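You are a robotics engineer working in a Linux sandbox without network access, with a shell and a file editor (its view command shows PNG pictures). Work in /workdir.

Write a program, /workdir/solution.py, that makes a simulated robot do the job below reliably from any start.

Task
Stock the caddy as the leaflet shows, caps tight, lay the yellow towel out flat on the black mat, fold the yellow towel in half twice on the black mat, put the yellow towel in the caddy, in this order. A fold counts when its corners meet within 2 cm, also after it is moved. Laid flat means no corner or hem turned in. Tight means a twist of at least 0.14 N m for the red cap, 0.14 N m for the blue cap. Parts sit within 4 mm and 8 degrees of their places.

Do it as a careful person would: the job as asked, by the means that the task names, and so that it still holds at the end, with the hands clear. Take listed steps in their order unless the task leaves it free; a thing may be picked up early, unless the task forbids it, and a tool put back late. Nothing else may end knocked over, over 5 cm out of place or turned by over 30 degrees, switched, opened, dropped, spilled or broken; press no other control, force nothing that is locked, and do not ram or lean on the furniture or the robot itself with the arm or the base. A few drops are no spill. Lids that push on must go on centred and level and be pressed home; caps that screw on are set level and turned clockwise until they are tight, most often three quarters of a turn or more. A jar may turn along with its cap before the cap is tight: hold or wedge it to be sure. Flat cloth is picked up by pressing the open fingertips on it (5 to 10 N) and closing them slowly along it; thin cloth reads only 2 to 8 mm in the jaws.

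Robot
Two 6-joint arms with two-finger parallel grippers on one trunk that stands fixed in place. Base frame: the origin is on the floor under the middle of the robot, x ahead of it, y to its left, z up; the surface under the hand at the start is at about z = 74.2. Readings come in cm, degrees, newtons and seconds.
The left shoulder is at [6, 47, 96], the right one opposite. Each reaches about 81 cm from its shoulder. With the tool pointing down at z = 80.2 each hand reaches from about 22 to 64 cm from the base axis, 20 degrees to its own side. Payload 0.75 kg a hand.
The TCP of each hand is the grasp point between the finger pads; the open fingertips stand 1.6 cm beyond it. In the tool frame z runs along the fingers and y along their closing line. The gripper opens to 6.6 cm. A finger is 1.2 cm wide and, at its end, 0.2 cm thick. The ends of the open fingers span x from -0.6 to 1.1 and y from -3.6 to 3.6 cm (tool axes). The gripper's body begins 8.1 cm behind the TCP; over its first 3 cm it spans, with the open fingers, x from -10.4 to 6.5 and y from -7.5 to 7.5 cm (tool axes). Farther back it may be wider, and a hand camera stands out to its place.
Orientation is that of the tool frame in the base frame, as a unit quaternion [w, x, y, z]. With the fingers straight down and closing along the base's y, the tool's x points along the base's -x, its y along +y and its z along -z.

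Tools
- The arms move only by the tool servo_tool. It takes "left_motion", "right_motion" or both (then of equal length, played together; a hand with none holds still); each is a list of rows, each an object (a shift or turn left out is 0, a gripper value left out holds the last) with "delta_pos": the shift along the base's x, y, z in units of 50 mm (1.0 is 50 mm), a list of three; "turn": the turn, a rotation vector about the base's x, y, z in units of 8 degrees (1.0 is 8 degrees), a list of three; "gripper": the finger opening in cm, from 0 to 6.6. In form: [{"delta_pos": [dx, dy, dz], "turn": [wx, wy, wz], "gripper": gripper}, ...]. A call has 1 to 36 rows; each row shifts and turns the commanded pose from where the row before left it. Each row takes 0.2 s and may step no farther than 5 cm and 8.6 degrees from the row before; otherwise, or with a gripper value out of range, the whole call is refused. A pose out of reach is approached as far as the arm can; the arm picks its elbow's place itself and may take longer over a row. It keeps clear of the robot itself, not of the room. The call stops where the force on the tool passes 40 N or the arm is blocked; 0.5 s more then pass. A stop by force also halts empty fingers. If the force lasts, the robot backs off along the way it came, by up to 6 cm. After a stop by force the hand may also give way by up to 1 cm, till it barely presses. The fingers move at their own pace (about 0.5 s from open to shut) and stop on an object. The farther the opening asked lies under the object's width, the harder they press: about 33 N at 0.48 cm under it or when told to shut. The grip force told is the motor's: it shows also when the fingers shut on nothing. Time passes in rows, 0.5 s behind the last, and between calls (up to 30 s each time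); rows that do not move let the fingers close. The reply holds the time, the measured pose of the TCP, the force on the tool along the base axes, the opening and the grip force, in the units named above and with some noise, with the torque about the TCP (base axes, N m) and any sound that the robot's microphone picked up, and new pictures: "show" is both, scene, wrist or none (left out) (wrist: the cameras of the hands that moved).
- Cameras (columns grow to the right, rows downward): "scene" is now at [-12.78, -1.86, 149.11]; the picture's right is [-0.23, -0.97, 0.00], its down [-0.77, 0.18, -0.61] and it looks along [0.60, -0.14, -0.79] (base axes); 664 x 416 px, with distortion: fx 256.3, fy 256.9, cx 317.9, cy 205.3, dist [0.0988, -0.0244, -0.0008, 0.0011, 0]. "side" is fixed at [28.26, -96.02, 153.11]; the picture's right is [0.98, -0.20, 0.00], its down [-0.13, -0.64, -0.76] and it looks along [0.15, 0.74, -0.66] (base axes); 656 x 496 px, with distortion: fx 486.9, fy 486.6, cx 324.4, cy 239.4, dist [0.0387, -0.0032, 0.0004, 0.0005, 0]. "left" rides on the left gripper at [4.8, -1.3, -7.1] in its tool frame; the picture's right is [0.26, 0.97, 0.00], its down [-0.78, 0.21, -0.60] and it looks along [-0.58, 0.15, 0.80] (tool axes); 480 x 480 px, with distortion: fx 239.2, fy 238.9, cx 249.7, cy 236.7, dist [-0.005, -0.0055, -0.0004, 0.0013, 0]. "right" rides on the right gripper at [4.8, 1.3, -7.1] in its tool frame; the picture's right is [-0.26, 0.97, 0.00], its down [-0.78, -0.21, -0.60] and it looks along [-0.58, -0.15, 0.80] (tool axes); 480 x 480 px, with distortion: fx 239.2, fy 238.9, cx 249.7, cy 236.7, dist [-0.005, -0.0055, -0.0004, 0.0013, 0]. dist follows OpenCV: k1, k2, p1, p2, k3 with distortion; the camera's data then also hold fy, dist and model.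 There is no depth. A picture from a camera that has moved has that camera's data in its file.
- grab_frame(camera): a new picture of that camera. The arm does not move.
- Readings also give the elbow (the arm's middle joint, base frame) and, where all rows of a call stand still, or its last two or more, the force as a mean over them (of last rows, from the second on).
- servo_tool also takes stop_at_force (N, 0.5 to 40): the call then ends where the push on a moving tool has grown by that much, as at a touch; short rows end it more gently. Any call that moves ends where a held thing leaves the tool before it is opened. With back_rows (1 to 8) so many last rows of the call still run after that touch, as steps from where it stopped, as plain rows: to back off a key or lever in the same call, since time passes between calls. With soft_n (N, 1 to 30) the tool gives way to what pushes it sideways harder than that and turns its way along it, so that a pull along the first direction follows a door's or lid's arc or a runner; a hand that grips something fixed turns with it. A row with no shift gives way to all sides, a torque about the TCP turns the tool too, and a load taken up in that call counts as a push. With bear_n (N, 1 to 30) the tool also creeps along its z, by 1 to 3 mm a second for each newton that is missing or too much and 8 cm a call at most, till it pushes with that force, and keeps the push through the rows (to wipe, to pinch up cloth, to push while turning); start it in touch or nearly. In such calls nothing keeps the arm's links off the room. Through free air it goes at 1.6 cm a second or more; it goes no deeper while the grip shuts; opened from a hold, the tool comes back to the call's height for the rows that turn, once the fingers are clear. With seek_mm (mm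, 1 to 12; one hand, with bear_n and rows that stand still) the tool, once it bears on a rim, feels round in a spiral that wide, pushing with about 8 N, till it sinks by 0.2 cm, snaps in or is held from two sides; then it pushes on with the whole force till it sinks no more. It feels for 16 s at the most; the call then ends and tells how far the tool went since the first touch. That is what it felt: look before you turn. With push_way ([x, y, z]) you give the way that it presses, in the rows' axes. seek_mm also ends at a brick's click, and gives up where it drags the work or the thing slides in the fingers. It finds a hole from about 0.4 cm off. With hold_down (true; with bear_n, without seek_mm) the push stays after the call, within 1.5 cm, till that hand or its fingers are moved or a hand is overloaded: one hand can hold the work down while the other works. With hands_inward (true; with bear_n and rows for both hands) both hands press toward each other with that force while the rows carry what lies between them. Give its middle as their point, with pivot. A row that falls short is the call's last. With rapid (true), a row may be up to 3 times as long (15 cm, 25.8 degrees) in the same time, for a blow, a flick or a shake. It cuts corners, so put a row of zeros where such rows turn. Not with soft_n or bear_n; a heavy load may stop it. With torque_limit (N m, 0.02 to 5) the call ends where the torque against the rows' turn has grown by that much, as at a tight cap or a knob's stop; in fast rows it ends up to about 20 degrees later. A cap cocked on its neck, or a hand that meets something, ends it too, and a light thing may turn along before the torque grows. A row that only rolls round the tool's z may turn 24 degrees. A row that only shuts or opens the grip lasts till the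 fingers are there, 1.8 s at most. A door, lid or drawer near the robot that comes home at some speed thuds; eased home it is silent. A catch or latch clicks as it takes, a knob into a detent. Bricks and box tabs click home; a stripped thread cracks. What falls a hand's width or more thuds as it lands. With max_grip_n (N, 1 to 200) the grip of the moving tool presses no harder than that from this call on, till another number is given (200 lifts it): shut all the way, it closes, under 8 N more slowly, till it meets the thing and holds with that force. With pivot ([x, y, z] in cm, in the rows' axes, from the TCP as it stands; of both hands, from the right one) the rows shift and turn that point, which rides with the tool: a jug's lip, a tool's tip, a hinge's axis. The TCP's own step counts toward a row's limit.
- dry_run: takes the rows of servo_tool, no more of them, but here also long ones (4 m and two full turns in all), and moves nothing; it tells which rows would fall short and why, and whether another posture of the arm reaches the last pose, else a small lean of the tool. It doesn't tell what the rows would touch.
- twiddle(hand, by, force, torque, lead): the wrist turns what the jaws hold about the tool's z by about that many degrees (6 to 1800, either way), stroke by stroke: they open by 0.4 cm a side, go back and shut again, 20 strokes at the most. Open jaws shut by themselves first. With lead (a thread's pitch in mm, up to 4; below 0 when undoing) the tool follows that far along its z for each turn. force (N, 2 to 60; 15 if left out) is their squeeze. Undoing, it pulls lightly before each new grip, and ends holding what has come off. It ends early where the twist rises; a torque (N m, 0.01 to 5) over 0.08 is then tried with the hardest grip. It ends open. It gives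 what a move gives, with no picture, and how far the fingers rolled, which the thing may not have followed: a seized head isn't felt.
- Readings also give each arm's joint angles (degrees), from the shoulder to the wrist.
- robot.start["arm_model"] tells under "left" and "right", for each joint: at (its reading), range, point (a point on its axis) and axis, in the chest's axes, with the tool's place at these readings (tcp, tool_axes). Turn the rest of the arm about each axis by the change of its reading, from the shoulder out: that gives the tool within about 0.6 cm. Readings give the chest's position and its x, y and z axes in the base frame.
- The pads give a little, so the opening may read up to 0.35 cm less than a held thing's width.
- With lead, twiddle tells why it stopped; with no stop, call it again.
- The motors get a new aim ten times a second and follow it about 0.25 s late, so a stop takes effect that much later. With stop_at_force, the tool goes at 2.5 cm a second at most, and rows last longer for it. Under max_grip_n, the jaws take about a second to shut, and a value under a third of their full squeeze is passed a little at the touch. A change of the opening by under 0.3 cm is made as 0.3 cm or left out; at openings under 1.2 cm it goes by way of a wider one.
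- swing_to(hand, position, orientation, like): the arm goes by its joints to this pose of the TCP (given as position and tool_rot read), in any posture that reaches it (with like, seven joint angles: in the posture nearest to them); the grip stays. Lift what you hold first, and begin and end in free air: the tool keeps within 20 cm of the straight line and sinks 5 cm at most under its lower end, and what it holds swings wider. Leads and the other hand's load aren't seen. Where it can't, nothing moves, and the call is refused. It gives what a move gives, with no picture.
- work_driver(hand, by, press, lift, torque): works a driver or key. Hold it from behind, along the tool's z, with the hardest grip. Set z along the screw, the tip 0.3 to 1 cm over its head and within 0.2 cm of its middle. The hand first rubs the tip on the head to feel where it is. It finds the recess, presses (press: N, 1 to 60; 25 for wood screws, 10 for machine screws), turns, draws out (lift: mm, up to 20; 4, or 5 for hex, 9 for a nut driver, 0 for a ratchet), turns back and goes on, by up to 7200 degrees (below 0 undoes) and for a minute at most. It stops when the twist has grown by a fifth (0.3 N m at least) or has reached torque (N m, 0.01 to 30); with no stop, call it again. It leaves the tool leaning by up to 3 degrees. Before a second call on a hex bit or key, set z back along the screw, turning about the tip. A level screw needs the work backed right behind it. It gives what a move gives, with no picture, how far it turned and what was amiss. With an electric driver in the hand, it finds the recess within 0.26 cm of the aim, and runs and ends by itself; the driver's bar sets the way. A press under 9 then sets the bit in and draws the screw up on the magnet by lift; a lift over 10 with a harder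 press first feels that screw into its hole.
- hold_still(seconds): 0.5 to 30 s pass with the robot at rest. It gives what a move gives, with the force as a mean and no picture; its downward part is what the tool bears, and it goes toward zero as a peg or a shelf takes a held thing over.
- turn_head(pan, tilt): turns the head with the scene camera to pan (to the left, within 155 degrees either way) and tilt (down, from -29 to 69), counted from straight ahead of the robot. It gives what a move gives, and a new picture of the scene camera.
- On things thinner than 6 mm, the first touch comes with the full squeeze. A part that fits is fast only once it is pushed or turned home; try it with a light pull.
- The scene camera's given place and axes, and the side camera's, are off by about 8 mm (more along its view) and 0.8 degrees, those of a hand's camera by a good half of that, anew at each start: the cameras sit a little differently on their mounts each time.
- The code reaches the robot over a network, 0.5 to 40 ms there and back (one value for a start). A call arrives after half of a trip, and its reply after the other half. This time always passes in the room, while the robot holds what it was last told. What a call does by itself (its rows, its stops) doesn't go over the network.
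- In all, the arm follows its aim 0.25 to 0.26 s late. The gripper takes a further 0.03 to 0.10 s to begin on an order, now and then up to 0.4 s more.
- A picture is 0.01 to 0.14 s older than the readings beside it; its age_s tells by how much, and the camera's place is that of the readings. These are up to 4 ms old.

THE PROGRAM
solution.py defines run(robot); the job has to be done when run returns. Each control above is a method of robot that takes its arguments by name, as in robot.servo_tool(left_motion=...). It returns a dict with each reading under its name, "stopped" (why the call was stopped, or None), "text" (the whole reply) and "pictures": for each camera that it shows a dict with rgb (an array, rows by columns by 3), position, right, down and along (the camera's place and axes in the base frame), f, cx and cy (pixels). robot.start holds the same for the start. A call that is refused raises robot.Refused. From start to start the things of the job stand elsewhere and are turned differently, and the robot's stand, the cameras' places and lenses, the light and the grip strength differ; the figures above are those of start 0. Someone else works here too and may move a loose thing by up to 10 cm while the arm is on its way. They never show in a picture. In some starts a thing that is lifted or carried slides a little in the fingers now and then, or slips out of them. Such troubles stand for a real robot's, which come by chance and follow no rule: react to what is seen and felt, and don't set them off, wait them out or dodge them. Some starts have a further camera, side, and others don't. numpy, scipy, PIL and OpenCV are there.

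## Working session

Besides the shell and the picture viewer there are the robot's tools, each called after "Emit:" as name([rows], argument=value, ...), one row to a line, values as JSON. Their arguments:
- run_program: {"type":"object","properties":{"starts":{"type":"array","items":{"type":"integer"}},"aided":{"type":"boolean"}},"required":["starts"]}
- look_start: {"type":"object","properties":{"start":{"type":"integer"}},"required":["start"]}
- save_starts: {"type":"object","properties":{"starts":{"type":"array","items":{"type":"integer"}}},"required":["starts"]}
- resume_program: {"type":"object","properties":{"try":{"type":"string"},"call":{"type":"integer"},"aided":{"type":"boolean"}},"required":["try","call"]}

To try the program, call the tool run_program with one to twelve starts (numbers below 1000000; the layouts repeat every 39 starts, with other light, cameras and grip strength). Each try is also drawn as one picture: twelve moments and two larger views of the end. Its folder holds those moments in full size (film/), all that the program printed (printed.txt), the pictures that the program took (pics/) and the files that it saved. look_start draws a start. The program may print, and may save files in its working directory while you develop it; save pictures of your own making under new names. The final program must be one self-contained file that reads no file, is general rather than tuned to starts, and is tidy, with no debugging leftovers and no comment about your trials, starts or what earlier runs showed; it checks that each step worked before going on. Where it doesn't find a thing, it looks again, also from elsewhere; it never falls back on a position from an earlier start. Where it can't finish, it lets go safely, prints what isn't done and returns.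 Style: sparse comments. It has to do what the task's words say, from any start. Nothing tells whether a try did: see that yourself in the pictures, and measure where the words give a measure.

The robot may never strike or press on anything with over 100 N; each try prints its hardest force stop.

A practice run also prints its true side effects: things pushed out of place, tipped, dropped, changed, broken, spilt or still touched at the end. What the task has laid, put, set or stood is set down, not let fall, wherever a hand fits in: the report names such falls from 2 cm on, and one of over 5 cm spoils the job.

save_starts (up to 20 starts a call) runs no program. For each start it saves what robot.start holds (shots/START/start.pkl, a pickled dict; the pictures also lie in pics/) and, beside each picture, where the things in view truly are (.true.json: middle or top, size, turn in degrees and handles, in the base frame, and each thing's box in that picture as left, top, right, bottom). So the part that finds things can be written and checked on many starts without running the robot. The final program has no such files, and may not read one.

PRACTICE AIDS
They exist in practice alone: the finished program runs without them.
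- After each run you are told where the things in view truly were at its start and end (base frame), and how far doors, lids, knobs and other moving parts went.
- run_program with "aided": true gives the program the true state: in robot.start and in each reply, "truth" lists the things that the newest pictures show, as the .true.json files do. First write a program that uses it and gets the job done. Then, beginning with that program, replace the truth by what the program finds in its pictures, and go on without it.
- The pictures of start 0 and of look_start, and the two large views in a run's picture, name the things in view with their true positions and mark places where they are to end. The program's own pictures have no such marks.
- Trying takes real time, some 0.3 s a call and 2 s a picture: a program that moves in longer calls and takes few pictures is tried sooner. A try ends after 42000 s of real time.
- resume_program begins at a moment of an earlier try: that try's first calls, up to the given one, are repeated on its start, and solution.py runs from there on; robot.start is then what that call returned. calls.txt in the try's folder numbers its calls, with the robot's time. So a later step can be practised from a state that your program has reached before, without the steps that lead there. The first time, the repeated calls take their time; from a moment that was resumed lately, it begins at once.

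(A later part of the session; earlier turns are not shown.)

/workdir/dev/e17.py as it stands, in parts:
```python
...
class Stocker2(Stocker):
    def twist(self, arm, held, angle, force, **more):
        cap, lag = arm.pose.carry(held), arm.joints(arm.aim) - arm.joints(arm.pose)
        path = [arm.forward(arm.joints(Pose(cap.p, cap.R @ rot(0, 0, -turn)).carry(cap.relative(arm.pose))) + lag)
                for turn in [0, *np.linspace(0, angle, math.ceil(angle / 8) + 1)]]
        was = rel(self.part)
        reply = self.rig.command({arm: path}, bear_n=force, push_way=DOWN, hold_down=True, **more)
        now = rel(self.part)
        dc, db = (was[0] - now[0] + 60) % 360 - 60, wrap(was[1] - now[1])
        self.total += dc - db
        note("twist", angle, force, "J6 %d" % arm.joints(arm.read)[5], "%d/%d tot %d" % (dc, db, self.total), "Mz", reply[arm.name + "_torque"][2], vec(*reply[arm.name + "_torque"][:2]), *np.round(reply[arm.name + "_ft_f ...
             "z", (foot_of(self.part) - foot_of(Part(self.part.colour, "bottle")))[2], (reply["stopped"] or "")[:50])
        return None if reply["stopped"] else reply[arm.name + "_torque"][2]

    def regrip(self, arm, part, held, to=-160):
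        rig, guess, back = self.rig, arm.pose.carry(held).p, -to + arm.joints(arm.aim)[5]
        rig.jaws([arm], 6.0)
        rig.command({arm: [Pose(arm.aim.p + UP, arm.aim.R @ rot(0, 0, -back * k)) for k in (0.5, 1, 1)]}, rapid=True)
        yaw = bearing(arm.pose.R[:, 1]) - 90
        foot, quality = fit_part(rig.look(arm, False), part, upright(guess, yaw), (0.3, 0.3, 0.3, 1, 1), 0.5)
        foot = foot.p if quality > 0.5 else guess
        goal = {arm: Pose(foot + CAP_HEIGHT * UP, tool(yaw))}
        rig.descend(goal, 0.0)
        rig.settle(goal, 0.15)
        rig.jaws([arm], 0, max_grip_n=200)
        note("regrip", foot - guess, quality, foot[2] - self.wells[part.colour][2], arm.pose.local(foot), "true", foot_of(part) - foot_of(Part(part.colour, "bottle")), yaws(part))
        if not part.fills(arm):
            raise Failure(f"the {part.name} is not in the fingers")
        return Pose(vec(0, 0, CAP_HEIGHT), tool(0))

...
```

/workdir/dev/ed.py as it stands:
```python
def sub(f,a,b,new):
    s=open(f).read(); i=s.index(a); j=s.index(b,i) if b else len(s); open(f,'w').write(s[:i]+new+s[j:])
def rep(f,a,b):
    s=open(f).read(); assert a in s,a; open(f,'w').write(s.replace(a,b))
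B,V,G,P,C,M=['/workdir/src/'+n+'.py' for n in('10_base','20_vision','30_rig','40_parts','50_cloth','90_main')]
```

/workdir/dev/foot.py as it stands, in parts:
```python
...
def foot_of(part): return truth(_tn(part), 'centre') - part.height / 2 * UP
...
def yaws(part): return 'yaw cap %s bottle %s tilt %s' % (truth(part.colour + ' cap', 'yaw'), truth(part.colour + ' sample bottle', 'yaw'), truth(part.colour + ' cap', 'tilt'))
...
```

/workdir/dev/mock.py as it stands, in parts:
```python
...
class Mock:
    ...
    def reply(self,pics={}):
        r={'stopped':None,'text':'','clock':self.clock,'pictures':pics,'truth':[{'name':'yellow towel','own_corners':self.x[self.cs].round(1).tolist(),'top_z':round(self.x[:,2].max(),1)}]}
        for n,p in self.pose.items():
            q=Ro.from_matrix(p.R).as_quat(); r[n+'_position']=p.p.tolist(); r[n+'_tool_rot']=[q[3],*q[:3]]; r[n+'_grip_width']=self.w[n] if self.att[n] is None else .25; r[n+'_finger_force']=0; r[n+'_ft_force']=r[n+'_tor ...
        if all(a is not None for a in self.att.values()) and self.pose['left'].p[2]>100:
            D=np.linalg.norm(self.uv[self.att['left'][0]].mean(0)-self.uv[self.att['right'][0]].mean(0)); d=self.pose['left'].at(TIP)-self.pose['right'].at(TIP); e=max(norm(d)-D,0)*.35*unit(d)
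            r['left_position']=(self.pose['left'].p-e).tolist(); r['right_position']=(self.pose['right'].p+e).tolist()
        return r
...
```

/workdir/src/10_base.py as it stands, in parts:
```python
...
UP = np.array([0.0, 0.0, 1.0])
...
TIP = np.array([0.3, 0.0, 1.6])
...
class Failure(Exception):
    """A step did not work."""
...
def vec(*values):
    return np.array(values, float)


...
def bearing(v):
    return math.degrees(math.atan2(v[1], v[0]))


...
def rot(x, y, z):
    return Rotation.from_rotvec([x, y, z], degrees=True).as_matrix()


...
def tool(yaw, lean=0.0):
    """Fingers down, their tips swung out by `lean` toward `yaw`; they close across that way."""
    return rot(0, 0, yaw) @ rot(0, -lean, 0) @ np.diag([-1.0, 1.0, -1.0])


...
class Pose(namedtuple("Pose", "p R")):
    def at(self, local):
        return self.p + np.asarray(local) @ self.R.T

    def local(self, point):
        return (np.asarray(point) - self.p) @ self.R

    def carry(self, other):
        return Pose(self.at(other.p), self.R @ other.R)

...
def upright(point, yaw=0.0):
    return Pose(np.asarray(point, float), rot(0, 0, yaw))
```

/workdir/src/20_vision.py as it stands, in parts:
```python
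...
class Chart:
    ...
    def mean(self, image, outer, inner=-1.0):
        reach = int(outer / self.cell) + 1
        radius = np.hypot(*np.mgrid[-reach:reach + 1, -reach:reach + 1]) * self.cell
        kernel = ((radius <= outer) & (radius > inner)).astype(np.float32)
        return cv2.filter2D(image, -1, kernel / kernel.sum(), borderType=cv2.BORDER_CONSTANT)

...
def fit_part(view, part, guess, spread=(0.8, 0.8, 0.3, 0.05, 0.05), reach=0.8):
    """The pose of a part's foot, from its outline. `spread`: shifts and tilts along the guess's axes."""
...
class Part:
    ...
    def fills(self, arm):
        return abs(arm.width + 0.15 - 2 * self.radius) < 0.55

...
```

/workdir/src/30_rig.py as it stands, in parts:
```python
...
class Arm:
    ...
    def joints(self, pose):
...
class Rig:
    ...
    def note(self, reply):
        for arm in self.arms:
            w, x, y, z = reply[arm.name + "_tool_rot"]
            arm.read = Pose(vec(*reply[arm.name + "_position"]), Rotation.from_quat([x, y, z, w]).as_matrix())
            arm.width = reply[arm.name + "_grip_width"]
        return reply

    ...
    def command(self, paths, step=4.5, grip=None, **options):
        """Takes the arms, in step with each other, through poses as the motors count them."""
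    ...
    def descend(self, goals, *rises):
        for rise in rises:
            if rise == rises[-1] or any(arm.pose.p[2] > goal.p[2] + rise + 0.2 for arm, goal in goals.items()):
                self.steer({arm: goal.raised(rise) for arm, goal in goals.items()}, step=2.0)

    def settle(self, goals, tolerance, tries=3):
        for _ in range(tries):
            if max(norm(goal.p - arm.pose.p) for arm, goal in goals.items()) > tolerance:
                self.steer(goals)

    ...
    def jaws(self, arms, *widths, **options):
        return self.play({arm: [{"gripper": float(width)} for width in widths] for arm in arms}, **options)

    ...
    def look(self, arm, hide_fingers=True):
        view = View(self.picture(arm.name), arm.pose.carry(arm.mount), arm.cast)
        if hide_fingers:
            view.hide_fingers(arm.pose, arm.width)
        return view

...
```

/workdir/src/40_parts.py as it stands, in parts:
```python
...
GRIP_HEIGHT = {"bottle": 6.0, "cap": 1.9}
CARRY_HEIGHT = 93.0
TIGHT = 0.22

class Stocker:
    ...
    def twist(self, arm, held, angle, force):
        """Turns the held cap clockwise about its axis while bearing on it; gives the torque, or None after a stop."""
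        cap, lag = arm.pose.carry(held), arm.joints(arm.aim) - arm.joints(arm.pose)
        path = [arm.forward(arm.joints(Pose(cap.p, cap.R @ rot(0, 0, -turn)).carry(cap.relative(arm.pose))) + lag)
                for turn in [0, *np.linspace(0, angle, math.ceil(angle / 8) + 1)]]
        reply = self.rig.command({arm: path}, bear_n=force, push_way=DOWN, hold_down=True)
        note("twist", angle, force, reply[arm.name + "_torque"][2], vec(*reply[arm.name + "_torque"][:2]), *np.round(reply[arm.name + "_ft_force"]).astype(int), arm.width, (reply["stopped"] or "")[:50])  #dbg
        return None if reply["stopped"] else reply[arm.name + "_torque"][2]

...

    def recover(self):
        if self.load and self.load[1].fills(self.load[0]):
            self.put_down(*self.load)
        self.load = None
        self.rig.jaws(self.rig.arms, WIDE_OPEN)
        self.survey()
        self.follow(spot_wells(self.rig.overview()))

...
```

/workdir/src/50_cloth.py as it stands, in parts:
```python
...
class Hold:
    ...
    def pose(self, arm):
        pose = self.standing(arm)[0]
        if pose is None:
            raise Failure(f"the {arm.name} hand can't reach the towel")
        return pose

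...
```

```bash
cd /workdir && python3 - <<'E'
exec(open('/workdir/dev/ed.py').read())
s=open(P).read()
a=s.index('    def regrip(self'); b=s.index('    def recover(self')
s=s[:a]+'''    def regrip(self, arm, part, held, roll):
        """Takes the cap anew with the wrist at `roll`, and so high that the fingertips stay off the bottle's shoulder."""
        rig, guess, back = self.rig, arm.pose.carry(held).p, arm.joints(arm.aim)[5] - roll
        rig.jaws([arm], 6.0)
        rig.command({arm: [Pose(arm.aim.p + UP, arm.aim.R @ rot(0, 0, -back * k)) for k in (0.5, 1, 1)]}, rapid=True)
        yaw = bearing(arm.pose.R[:, 1]) - 90
        foot, quality = fit_part(rig.look(arm, False), part, upright(guess, yaw), (0.3, 0.3, 0.3, 1, 1), 0.5)
        foot = foot.p if quality > 0.5 else guess
        goal = {arm: Pose(foot + TWIST_HEIGHT * UP, tool(yaw))}
        rig.descend(goal, 0.0)
        rig.settle(goal, 0.15)
        rig.jaws([arm], 0)
        note("regrip", foot - guess, quality, foot[2] - self.wells[part.colour][2], arm.pose.local(foot), "true", foot_of(part) - foot_of(Part(part.colour, "bottle")), yaws(part))  #dbg
        if not part.fills(arm):
            raise Failure(f"the {part.name} is not in the fingers")
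        return Pose(vec(0, 0, arm.pose.local(foot)[2]), tool(0))

    def tighten(self, arm, part, held):
        """Runs the cap down its two turns. Bearing on it then wedges the bottle in its well, so that it takes the twist."""
        self.rig.jaws([arm], 0, max_grip_n=200)
        self.twist(arm, held, 150, 6)
        for _ in range(2):
            held = self.regrip(arm, part, held, -160)
            self.twist(arm, held, 304, 6)
        for force in (14, 16, 18, 20, 22, 24, 24):
            held = self.regrip(arm, part, held, -60)
            foot = arm.pose.carry(held).p
            torque = min(self.twist(arm, held, 40, force) for _ in range(2))
            note("tight", torque, foot[2] - self.wells[part.colour][2], arm.pose.at(TIP)[2] - foot[2])  #dbg
            if torque > TIGHT and foot[2] < self.wells[part.colour][2] + SEATED and arm.pose.at(TIP)[2] > foot[2] + 0.2:
                return foot
        raise Failure(f"the {part.name} doesn't get tight")

'''+s[b:]
open(P,'w').write(s)
rep(P,'gives the torque, or None after a stop."""','gives the torque."""')
rep(P,'return None if reply["stopped"] else reply[arm.name + "_torque"][2]','return 0 if reply["stopped"] else reply[arm.name + "_torque"][2]')
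rep(P,'CARRY_HEIGHT = 93.0\nTIGHT = 0.22','CARRY_HEIGHT, TWIST_HEIGHT = 93.0, 2.35\nTIGHT, SEATED = 0.22, 4.1')
rep(P,'arm.width, (reply["stopped"] or "")[:50])','arm.width, (reply["stopped"] or "")[:50], yaws(Part("red" if arm.pose.p[1] > np.mean([w[1] for w in self.wells.values()]) else "blue", "cap")))')
E
for s in 12 15 17 18 19; do echo == $s; grep -B22 -m1 'RESYNC left stopped in row 1' runs/036_start$s/notes.txt | grep -E 'stretch|hang|grip|led' | cut -c1-130; done; echo; for s in 4 14 20; do echo == $s; grep -E 'stretch|@hang' runs/036_start$s/notes.txt | cut -c1-30 | awk '{printf "%s|", ($2=="stretch")? $3" "$4 : "\n"}' | grep -v '^|*$'; done
```

```text
== 12
280 stretch 40.57 2.87
281 led [32.34 25.19 103.13] [24.12 -11.63 102.99] 0.19 0.26
283 @hang  open 0.26 top 104.9 own [[26.3,14.6,87.7],[23.1,-11.4,103.7],[30.5,3.1,81.5],[32.9,29.2,95.0]]
284 led [52.52 -17.87 75.74] [60.54 18.98 75.53] 0.19 0.26
301 grip [2.68 -0.25 0.00] 0.19 4.10
301 hang right -54.49 -32.71 -34.23 -150.23
301 hang left -41.63 39.21 -34.23 -29.77
302 led [26.54 -11.10 108.26] [26.43 11.15 108.28] 0.19 0.19
303 stretch 23.87 0.83
304 stretch 25.43 0.87
305 stretch 26.92 0.96
306 stretch 28.12 1.35
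307 stretch 29.26 1.79
== 15
261 led [32.58 24.60 103.56] [24.69 -10.54 102.74] 0.12 0.26
263 @hang  open 0.21 top 104.8 own [[29.3,5.6,78.7],[22.7,-10.1,103.7],[33.8,15.2,91.1],[34.0,27.0,92.1]]
264 led [52.85 -16.95 75.91] [60.81 17.99 76.12] 0.12 0.26
282 grip [2.69 -0.06 0.00] 0.20 4.80
282 hang right -52.28 -25.58 -44.07 -148.16
282 hang left -29.22 41.34 -44.07 -31.84
283 led [26.94 -13.55 108.46] [27.25 13.39 108.28] 0.12 0.20
284 stretch 28.32 0.87
285 stretch 29.98 0.82
286 stretch 31.48 0.94
287 stretch 32.50 1.53
288 stretch 33.76 1.88
289 stretch 35.40 1.86
== 17
257 stretch 39.15 1.31
258 stretch 40.21 1.84
259 stretch 41.05 2.59
260 led [33.06 25.71 102.96] [24.64 -11.75 103.04] 0.25 0.22
262 @hang  open 0.27 top 104.3 own [[25.9,6.0,80.6],[24.8,-11.7,103.3],[33.8,13.7,88.2],[32.1,29.7,94.0]]
263 led [52.70 -18.08 75.89] [61.45 18.92 75.98] 0.25 0.22
281 grip [2.87 -0.58 0.00] 0.15 18.70
281 hang right -47.51 -34.66 -38.79 -148.05
281 hang left -43.10 47.44 -38.79 -31.95
282 led [26.87 -13.25 108.61] [26.77 13.68 108.53] 0.25 0.15
283 stretch 28.26 0.93
284 stretch 29.63 1.16
285 stretch 30.36 2.01
== 18
256 stretch 36.99 1.57
257 stretch 37.92 2.20
258 led [32.25 24.24 103.35] [24.50 -10.47 103.01] 0.20 0.26
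260 @hang  open 0.19 top 104.4 own [[25.2,6.1,78.1],[24.6,-10.2,103.6],[32.0,17.1,91.0],[35.9,25.0,90.9]]
261 led [52.90 -16.80 75.85] [60.59 17.93 75.97] 0.20 0.26
279 grip [2.79 -0.06 0.00] 0.20 3.90
279 hang right -42.46 -34.61 -45.14 -148.43
279 hang left -32.01 45.54 -45.14 -31.57
280 led [26.63 -13.40 108.51] [26.80 13.40 108.38] 0.20 0.20
281 stretch 28.14 1.03
282 stretch 29.79 0.97
283 stretch 30.93 1.40
284 stretch 32.07 1.83
== 19
263 stretch 41.31 2.28
264 led [32.44 25.99 103.22] [24.31 -12.02 103.25] 0.21 0.24
266 @hang  open 0.29 top 104.4 own [[27.8,13.4,88.4],[30.4,27.3,95.0],[35.0,6.2,80.6],[24.8,-12.2,104.3]]
267 led [52.55 -18.41 75.79] [61.00 19.05 75.61] 0.18 0.24
285 grip [2.73 -0.65 0.00] 0.21 4.10
285 hang right -47.04 -43.10 -30.77 -148.72
285 hang left -50.69 43.09 -30.77 -31.28
286 led [26.70 -12.83 108.51] [26.55 12.92 108.34] 0.18 0.21
287 stretch 27.04 1.01
288 stretch 28.58 1.08
289 stretch 29.90 1.35
290 stretch 31.16 1.68
291 stretch 32.52 1.92

== 4
|28.47 0.69|30.05 0.71|31.59 0.76|33.21 0.74|34.64 0.91|36.08 1.06|37.44 1.30|38.56 1.76|39.54 2.36|
|26.21 0.99|27.38 1.41|28.12 2.24|
|28.61 0.55|30.16 0.61|31.70 0.66|33.35 0.61|34.93 0.63|36.37 0.78|37.74 1.01|38.96 1.37|40.17 1.75|41.13 2.38|
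|26.18 1.16|27.71 1.22|29.17 1.35|30.22 1.89|31.35 2.34|
|28.59 0.55|30.04 0.72|30.35 1.99|31.02 2.91|
== 14
|28.69 0.47|30.22 0.54|31.79 0.56|33.41 0.54|34.80 0.74|36.05 1.08|37.22 1.51|38.22 2.09|39.06 2.83|
|28.36 0.83|29.74 1.06|31.00 1.40|31.92 2.08|33.14 2.46|
|28.63 0.49|29.91 0.79|30.12 2.14|
== 20
|28.78 0.39|30.21 0.55|31.54 0.81|32.68 1.24|33.53 1.97|34.32 2.75|
|26.24 1.11|27.71 1.23|28.66 1.85|29.88 2.22|
|28.48 0.61|30.04 0.65|30.48 1.79|30.73 3.12|
```

```bash
cd /workdir && wc -l src/*.py dev/*.py | tail -60
```

```text
   421 dev/cloth_v4.py
   430 dev/cloth_v5.py
   430 dev/cloth_v6.py
   463 dev/cloth_v7.py
   462 dev/cloth_v8.py
     2 dev/cr.py
    14 dev/e1.py
    10 dev/e10.py
    11 dev/e11.py
    26 dev/e12.py
    28 dev/e13.py
     2 dev/e14.py
    28 dev/e15.py
    28 dev/e16.py
    79 dev/e17.py
    28 dev/e2.py
    37 dev/e3.py
    16 dev/e4.py
     2 dev/e5.py
     3 dev/e6.py
    26 dev/e7.py
     9 dev/e8.py
    10 dev/e9.py
     5 dev/ed.py
    37 dev/exp2.py
    30 dev/exp3.py
    60 dev/fing.py
    56 dev/foot.py
    48 dev/geo.py
     7 dev/lg.py
    72 dev/lib.py
    42 dev/m_cap.py
    14 dev/mk.py
    15 dev/mke.py
    98 dev/mock.py
    15 dev/mont.py
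    20 dev/moved.py
  1573 dev/sol_036.py
    22 dev/stiff.py
    20 dev/sv.py
    19 dev/t1.py
     9 dev/t10.py
    23 dev/t11.py
     8 dev/t12.py
    37 dev/t2.py
    10 dev/t20.py
     9 dev/t3.py
    11 dev/t37.py
    11 dev/t4.py
     7 dev/t5.py
     7 dev/t6.py
    21 dev/t7.py
    26 dev/t8.py
    11 dev/t9.py
    12 dev/table.py
     8 dev/tm.py
    15 dev/top.py
     5 dev/tx.py
     7 dev/wv.py
  7910 total
```

```bash
cd /workdir && cat src/10_base.py src/30_rig.py
```

```text
"""Stocks the caddy, then lays out, folds and stows the towel. Centimetres, degrees, newtons."""
import math
from collections import namedtuple
from contextlib import suppress

import cv2
import numpy as np
from scipy.ndimage import map_coordinates
from scipy.optimize import least_squares
from scipy.spatial.transform import Rotation

TABLE, MAT_TOP, CADDY_TOP, CADDY_FLOOR = 74.0, 74.2, 77.65, 74.4
MAT_SIZE = (42.0, 44.0)
RING_INNER, RING_OUTER, RING_SPACING, RINGS_TO_BAY = 2.514, 3.175, 11.58, 14.47
BOTTLE_RADIUS, NECK_RADIUS, MOUTH_RADIUS = 2.4, 1.7, 1.45
BOTTLE_HEIGHT, SHOULDER_HEIGHT, LABEL_HEIGHT = 8.6, 6.3, 5.85
CAP_RADIUS, CAP_HEIGHT = 2.1, 1.6
COLOURS = ("red", "blue")

UPPER_ARM, FOREARM, HAND, UPPER_ARM_BEND = 30.58, 30.0, 19.97, 11.25
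FULL_REACH, WIDE_OPEN = 79.0, 6.6
JOINT_SLACK = np.array([0.15, 0.9, 0.6, 0.0, 0.3, 0.1])
UP = np.array([0.0, 0.0, 1.0])
DOWN = [0, 0, -1]
TIP = np.array([0.3, 0.0, 1.6])
# One finger's outline as its camera sees it: tool frame, y counted from the pad.
FINGER = np.array([[1.264, 1.41, -1.0], [0.827, 0.016, 1.6], [-0.211, 0.0, 1.6], [-1.109, 0.24, -1.0]])
# The gripper's body (tool frame), and the front edge (x, z) of the platform that it must stay clear of.
BODY = np.array([[x, y, -8.1] for x in (-10.4, 6.5) for y in (-7.5, 7.5)])
PLATFORM = (19.0, 82.0)


class Failure(Exception):
    """A step did not work."""


# ---------------------------------------------------------------- geometry

def vec(*values):
    return np.array(values, float)


def norm(v):
    return float(np.linalg.norm(v))


def unit(v):
    return np.asarray(v, float) / max(norm(v), 1e-9)


def at_height(point, z):
    return vec(point[0], point[1], z)


def span(a, b):
    return math.hypot(a[0] - b[0], a[1] - b[1])


def heading(angle):
    return vec(math.cos(math.radians(angle)), math.sin(math.radians(angle)), 0)


def bearing(v):
    return math.degrees(math.atan2(v[1], v[0]))


def wrap(angle, period=360.0):
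    return (angle + period / 2) % period - period / 2


def rot(x, y, z):
    return Rotation.from_rotvec([x, y, z], degrees=True).as_matrix()


def rotvec(matrix):
    return Rotation.from_matrix(matrix).as_rotvec(degrees=True)


def ramp(value, low, high):
    return np.clip((value - low) / (high - low), 0, 1)


def tool(yaw, lean=0.0):
    """Fingers down, their tips swung out by `lean` toward `yaw`; they close across that way."""
    return rot(0, 0, yaw) @ rot(0, -lean, 0) @ np.diag([-1.0, 1.0, -1.0])


def circle(radius, z=0.0, count=48):
    a = np.linspace(0, 2 * np.pi, count, endpoint=False)
    return np.column_stack([radius * np.cos(a), radius * np.sin(a), np.full(count, z)])


def line(a, b, count, margin=0.04):
    return np.asarray(a, float) + np.subtract(b, a) * np.linspace(margin, 1 - margin, count)[:, None]


class Pose(namedtuple("Pose", "p R")):
    def at(self, local):
        return self.p + np.asarray(local) @ self.R.T

    def local(self, point):
        return (np.asarray(point) - self.p) @ self.R

    def carry(self, other):
        return Pose(self.at(other.p), self.R @ other.R)

    def relative(self, other):
        return Pose(self.local(other.p), self.R.T @ other.R)

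    def shifted(self, shift):
        return Pose(self.p + shift, self.R)

    def raised(self, rise):
        return self.shifted(rise * UP)

    def nudged(self, change):
        return Pose(self.p + change[:3], rot(*change[3:]) @ self.R)

    def to(self, other):
        return np.r_[other.p - self.p, rotvec(other.R @ self.R.T)]


def placing(local, point, R):
    """The pose with axes R that brings its own point `local` to `point`."""
    return Pose(point - R @ local, R)


def upright(point, yaw=0.0):
    return Pose(np.asarray(point, float), rot(0, 0, yaw))


# ---------------------------------------------------------------- the robot

def camera_pose(picture):
    axes = np.column_stack([picture["right"], picture["down"], picture["along"]])
    return Pose(vec(*picture["position"]), Rotation.from_matrix(axes).as_matrix())


class Arm:
    """`read` and `aim` are poses as the motors count them; all others are true poses."""

    def __init__(self, name, side):
        self.name, self.side, self.shoulder = name, side, vec(6, 47 * side, 96)
        self.offsets, self.drift = np.zeros(6), np.zeros(6)
        self.mount = self.cast = self.read = self.aim = self.width = None
        self.parked = Pose(vec(22, 54 * side, 106), tool(15 * side))

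    def joints(self, pose):
        wrist = pose.p - HAND * pose.R[:, 2] - self.shoulder
        d = min(norm(wrist), UPPER_ARM + FOREARM - 1e-6)
        inner = math.degrees(math.acos((UPPER_ARM ** 2 + d * d - FOREARM ** 2) / (2 * UPPER_ARM * d)))
        bend = math.degrees(math.acos((d * d - UPPER_ARM ** 2 - FOREARM ** 2) / (2 * UPPER_ARM * FOREARM)))
        upper = math.degrees(math.atan2(math.hypot(*wrist[:2]), wrist[2])) - inner
        hand = (rot(0, 0, bearing(wrist)) @ rot(0, upper + bend, 0)).T @ pose.R
        roll, pitch = bearing(hand[:, 2]), math.degrees(math.acos(np.clip(hand[2, 2], -1, 1)))
        if abs(roll) > 90:
            roll, pitch = wrap(roll + 180), -pitch
        twist = bearing(((rot(0, 0, roll) @ rot(0, pitch, 0)).T @ hand)[:, 0])
        return vec(bearing(wrist), upper - UPPER_ARM_BEND, bend + UPPER_ARM_BEND, roll, pitch, twist)

    def forward(self, q):
        upper, fore = (rot(0, 0, q[0]) @ rot(0, angle, 0) for angle in (q[1] + UPPER_ARM_BEND, q[1] + q[2]))
        R = fore @ rot(0, 0, q[3]) @ rot(0, q[4], 0) @ rot(0, 0, q[5])
        return Pose(self.shoulder + UPPER_ARM * upper[:, 2] + FOREARM * fore[:, 2] + HAND * R[:, 2], R)

    @property
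    def pose(self):
        return self.forward(self.joints(self.read) + self.offsets)

    def reaches(self, pose):
        q, body = self.joints(pose), pose.at(BODY)
        clear = not (body[:, [0, 2]] < PLATFORM).all(1).any()
        return clear and -95 < q[1] < 66 and 32 < q[2] < 165 and 12 < q[4] < 120 and abs(q[5]) < 165

    def outward(self, point):
        return bearing(point - self.shoulder)

    def facing(self, point, lean=0.0, turn=0.0, local=0 * TIP, slant=0 * UP):
        """The pose with `local` at `point` and the least lean, from `lean` on, that is in reach."""
        way = self.outward(point)
        for angle in np.arange(lean, 100, 2.0):
            tilt = slant + angle * heading(way)
            pose = placing(local, point, rot(*np.cross(tilt, UP)) @ tool(way + turn))
            if self.reaches(pose):
                return pose
        raise Failure(f"the {self.name} hand can't reach that far")

    def standing(self, point, yaw, best=6, into=0.0, dip=0.0):
        """The pose with both fingertips at `point` that faces as nearly `yaw` as the reach allows, and its cost.

        It is tilted by `dip`, so that the finger toward the bearing `into` stands higher than the other."""
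        options = [(abs(wrap(turn, 180)) + 0.8 * abs(lean - best) + 20 * (abs(turn) > 90), turn, lean)
                   for turn in range(-180, 180, 10) for lean in range(-30, 37, 3)
                   if abs(wrap(yaw + turn - self.outward(point))) < 150]
        for cost, turn, lean in sorted(options):
            pose = placing(TIP, point, rot(*dip * heading(into - 90)) @ tool(yaw + turn, lean))
            if self.reaches(pose) and self.reaches(pose.raised(7)):
                return pose, cost
        return None, math.inf


class Rig:
    def __init__(self, robot):
        self.robot = robot
        self.arms = self.left, self.right = Arm("left", 1), Arm("right", -1)
        self.scene_error, self.scene_cast = np.zeros(6), None
        self.note(robot.start)
        for arm in self.arms:
            arm.aim = arm.read

    def note(self, reply):
        for arm in self.arms:
            w, x, y, z = reply[arm.name + "_tool_rot"]
            arm.read = Pose(vec(*reply[arm.name + "_position"]), Rotation.from_quat([x, y, z, w]).as_matrix())
            arm.width = reply[arm.name + "_grip_width"]
        return reply

    def play(self, rows, **options):
        count = len(next(iter(rows.values())))
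        for first in range(0, count, 36):
            motions = {arm.name + "_motion": rows[arm][first:first + 36] for arm in rows}
            reply = self.note(self.robot.servo_tool(**motions, **options))
            LOG[-1]["aim"] = {arm.name: tuple(arm.aim) for arm in self.arms}  #dbg
            if reply["stopped"]:
                break
        for arm in rows:
            if reply["stopped"] or f"{arm.name} hand out of reach" in reply["text"]:
                note("RESYNC", arm.name, reply["stopped"] or [s for s in reply["text"].split("\n") if "out of reach" in s])  #dbg
                arm.aim = arm.read
            elif "bear_n" in options:
                arm.aim = Pose(at_height(arm.aim.p, arm.read.p[2]), arm.aim.R)
        return reply

    def command(self, paths, step=4.5, grip=None, **options):
        """Takes the arms, in step with each other, through poses as the motors count them."""
        rows = {arm: [] for arm in paths}
        for goals in zip(*paths.values()):
            legs = [(goal.p - arm.aim.p, rotvec(goal.R @ arm.aim.R.T)) for arm, goal in zip(paths, goals)]
            sweep = 24.0 if options.get("rapid") else 8.4
            count = max(max(1, math.ceil(norm(shift) / step), math.ceil(norm(turn) / sweep)) for shift, turn in legs)
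            for arm, goal, (shift, turn) in zip(paths, goals, legs):
                row = {"delta_pos": (shift / count / 5).tolist(), "turn": (turn / count / 8).tolist()}
                if grip is not None:
                    row["gripper"] = grip
                rows[arm] += [row] * count
                way = arm.joints(goal) - arm.joints(arm.aim)
                arm.aim, arm.drift = goal, np.clip(arm.drift + way / (JOINT_SLACK + 0.01), -1, 1)
        reply = self.play(rows, **options)
        if reply["stopped"] and not {"bear_n", "torque_limit", "stop_at_force"} & set(options):
            raise Failure(reply["stopped"])
        return reply

    def move(self, paths, **options):
        return self.command({arm: [arm.forward(arm.joints(pose) - arm.offsets) for pose in path]
                             for arm, path in paths.items()}, **options)

    def steer(self, goals, **options):
        """Moves each joint by what is left of its way, and by its slack where it turns round."""
        aims = {}
        for arm, goal in goals.items():
            way = arm.joints(goal) - arm.offsets - arm.joints(arm.read)
            slack = JOINT_SLACK * (np.sign(way) - arm.drift) * 0.6 * (abs(way) > 0.15)
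            aims[arm] = [arm.forward(arm.joints(arm.aim) + way + slack)]
        return self.command(aims, **options)

    def descend(self, goals, *rises):
        for rise in rises:
            if rise == rises[-1] or any(arm.pose.p[2] > goal.p[2] + rise + 0.2 for arm, goal in goals.items()):
                self.steer({arm: goal.raised(rise) for arm, goal in goals.items()}, step=2.0)

    def settle(self, goals, tolerance, tries=3):
        for _ in range(tries):
            if max(norm(goal.p - arm.pose.p) for arm, goal in goals.items()) > tolerance:
                self.steer(goals)

    def travel(self, goals, height, **options):
        """Up, across at no less than `height`, and down."""
        paths = {}
        for arm, goal in goals.items():
            start, end = (pose.raised(max(height - pose.p[2], 0)) for pose in (arm.pose, goal))
            start, end = (pose if arm.reaches(pose) else arm.facing(pose.p) for pose in (start, end))
            middle = Pose((start.p + end.p) / 2, arm.forward((arm.joints(start) + arm.joints(end)) / 2).R)
            paths[arm] = [start, middle, end, goal, goal]
        self.move(paths, **options)
        for arm in goals:
            arm.aim = arm.aim.nudged(0.5 * arm.aim.to(arm.read))

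    def jaws(self, arms, *widths, **options):
        return self.play({arm: [{"gripper": float(width)} for width in widths] for arm in arms}, **options)

    def press(self, arms, force, rows, **options):
        return self.play({arm: [{"delta_pos": [0, 0, 0]}] * rows for arm in arms}, bear_n=force, push_way=DOWN, **options)

    def park(self, *arms, **options):
        goals = {arm: arm.parked for arm in arms if norm(arm.pose.p - arm.parked.p) > 4}
        if goals:
            self.travel(goals, 96, **options)

    def picture(self, camera):
        return self.robot.grab_frame(camera=camera)["pictures"][camera]

    def look(self, arm, hide_fingers=True):
        view = View(self.picture(arm.name), arm.pose.carry(arm.mount), arm.cast)
        if hide_fingers:
            view.hide_fingers(arm.pose, arm.width)
        return view

    def overview(self):
        picture = self.picture("scene")
        return View(picture, camera_pose(picture).nudged(self.scene_error), self.scene_cast)

    def search(self, find, name):
        """Looks over the worktop from the head, then from the hands, till find(view) gives something."""
        self.park(*self.arms)
        found = find(self.overview())
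        for arm, y in ((self.left, 30), (self.left, 8), (self.right, -18), (self.right, -48)):
            if found is None:
                self.travel({arm: arm.facing(vec(40, y, 106))}, 96)
                found = find(self.look(arm))
                self.park(arm)
        if found is None:
            raise Failure(f"the {name} is not in sight")
        return found

    def calibrate(self):
        """Finds the mat, and from its edges how far the joints and the cameras are off."""
        self.move({arm: [arm.pose.raised(8), arm.parked] for arm in self.arms}, grip=WIDE_OPEN)
        for pan, tilt in ((-25, 40), (15, 40), (-6, 48))[::-1]:
            picture = self.note(self.robot.turn_head(pan=pan, tilt=tilt))["pictures"]["scene"]
            self.scene_cast = colour_cast(picture["rgb"])
            scene = View(picture, camera_pose(picture), self.scene_cast)
            mat = spot_mat(scene)
            if mat:
                break
        else:
            raise Failure("the black mat is not in sight")
        shots = [shot for arm in self.arms for shot in self.shots_of_mat(arm, mat)]

        def model(x):
            placed = upright(mat.p + vec(x[0], x[1], 0), x[2])
            edges = mat_edges(scene, placed, scene.pose.nudged(x[3:9]))
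            for arm, q, view in shots:
                offsets = x[9:15] if arm is self.left else x[15:21]
                edges += mat_edges(view, placed, arm.forward(q + offsets).carry(arm.mount))
            return edges

        spread = [2, 2, 1.5] + [0.9] * 6 + [0.7, 1, 1, 1.5, 1.5, 4] * 2
        x, quality = fit_edges(model, spread, (40, 30, 20, 12, 7, 4, 3))
        note("cal", x, quality, mat.p + vec(x[0], x[1], 0) - truth("black mat", "top"))  #dbg
        self.scene_error, self.left.offsets, self.right.offsets = x[3:9], x[9:15], x[15:21]
        return upright(mat.p + vec(x[0], x[1], 0), x[2])

    def shots_of_mat(self, arm, mat):
        taken = []
        for swing, turn, z in ((-8, 20, 101), (10, -20, 95), (0, 0, 90)):
            way = heading(arm.outward(mat.p) + swing * arm.side)
            point = at_height(arm.shoulder + way * min(span(mat.p, arm.shoulder) - 8, 50), z)
            self.travel({arm: arm.facing(point, -8, turn * arm.side)}, 96)
            taken.append((arm.read, self.picture(arm.name)))
        self.park(arm)
        read, picture = taken[0]
        rgb = np.mean([shot["rgb"] for _, shot in taken], 0).astype(np.uint8)
        arm.cast = colour_cast(np.vstack([shot["rgb"] for _, shot in taken]))
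        arm.mount = fit_mount(View({**picture, "rgb": rgb}, read.relative(camera_pose(picture)), arm.cast), arm.width)
        note("mount", arm.name, arm.mount.p)  #dbg
        shots = []
        for read, picture in taken:
            view = View(picture, read.carry(arm.mount), arm.cast)
            view.hide_fingers(read, arm.width)
            shots.append((arm, arm.joints(read), view))
        return shots
```

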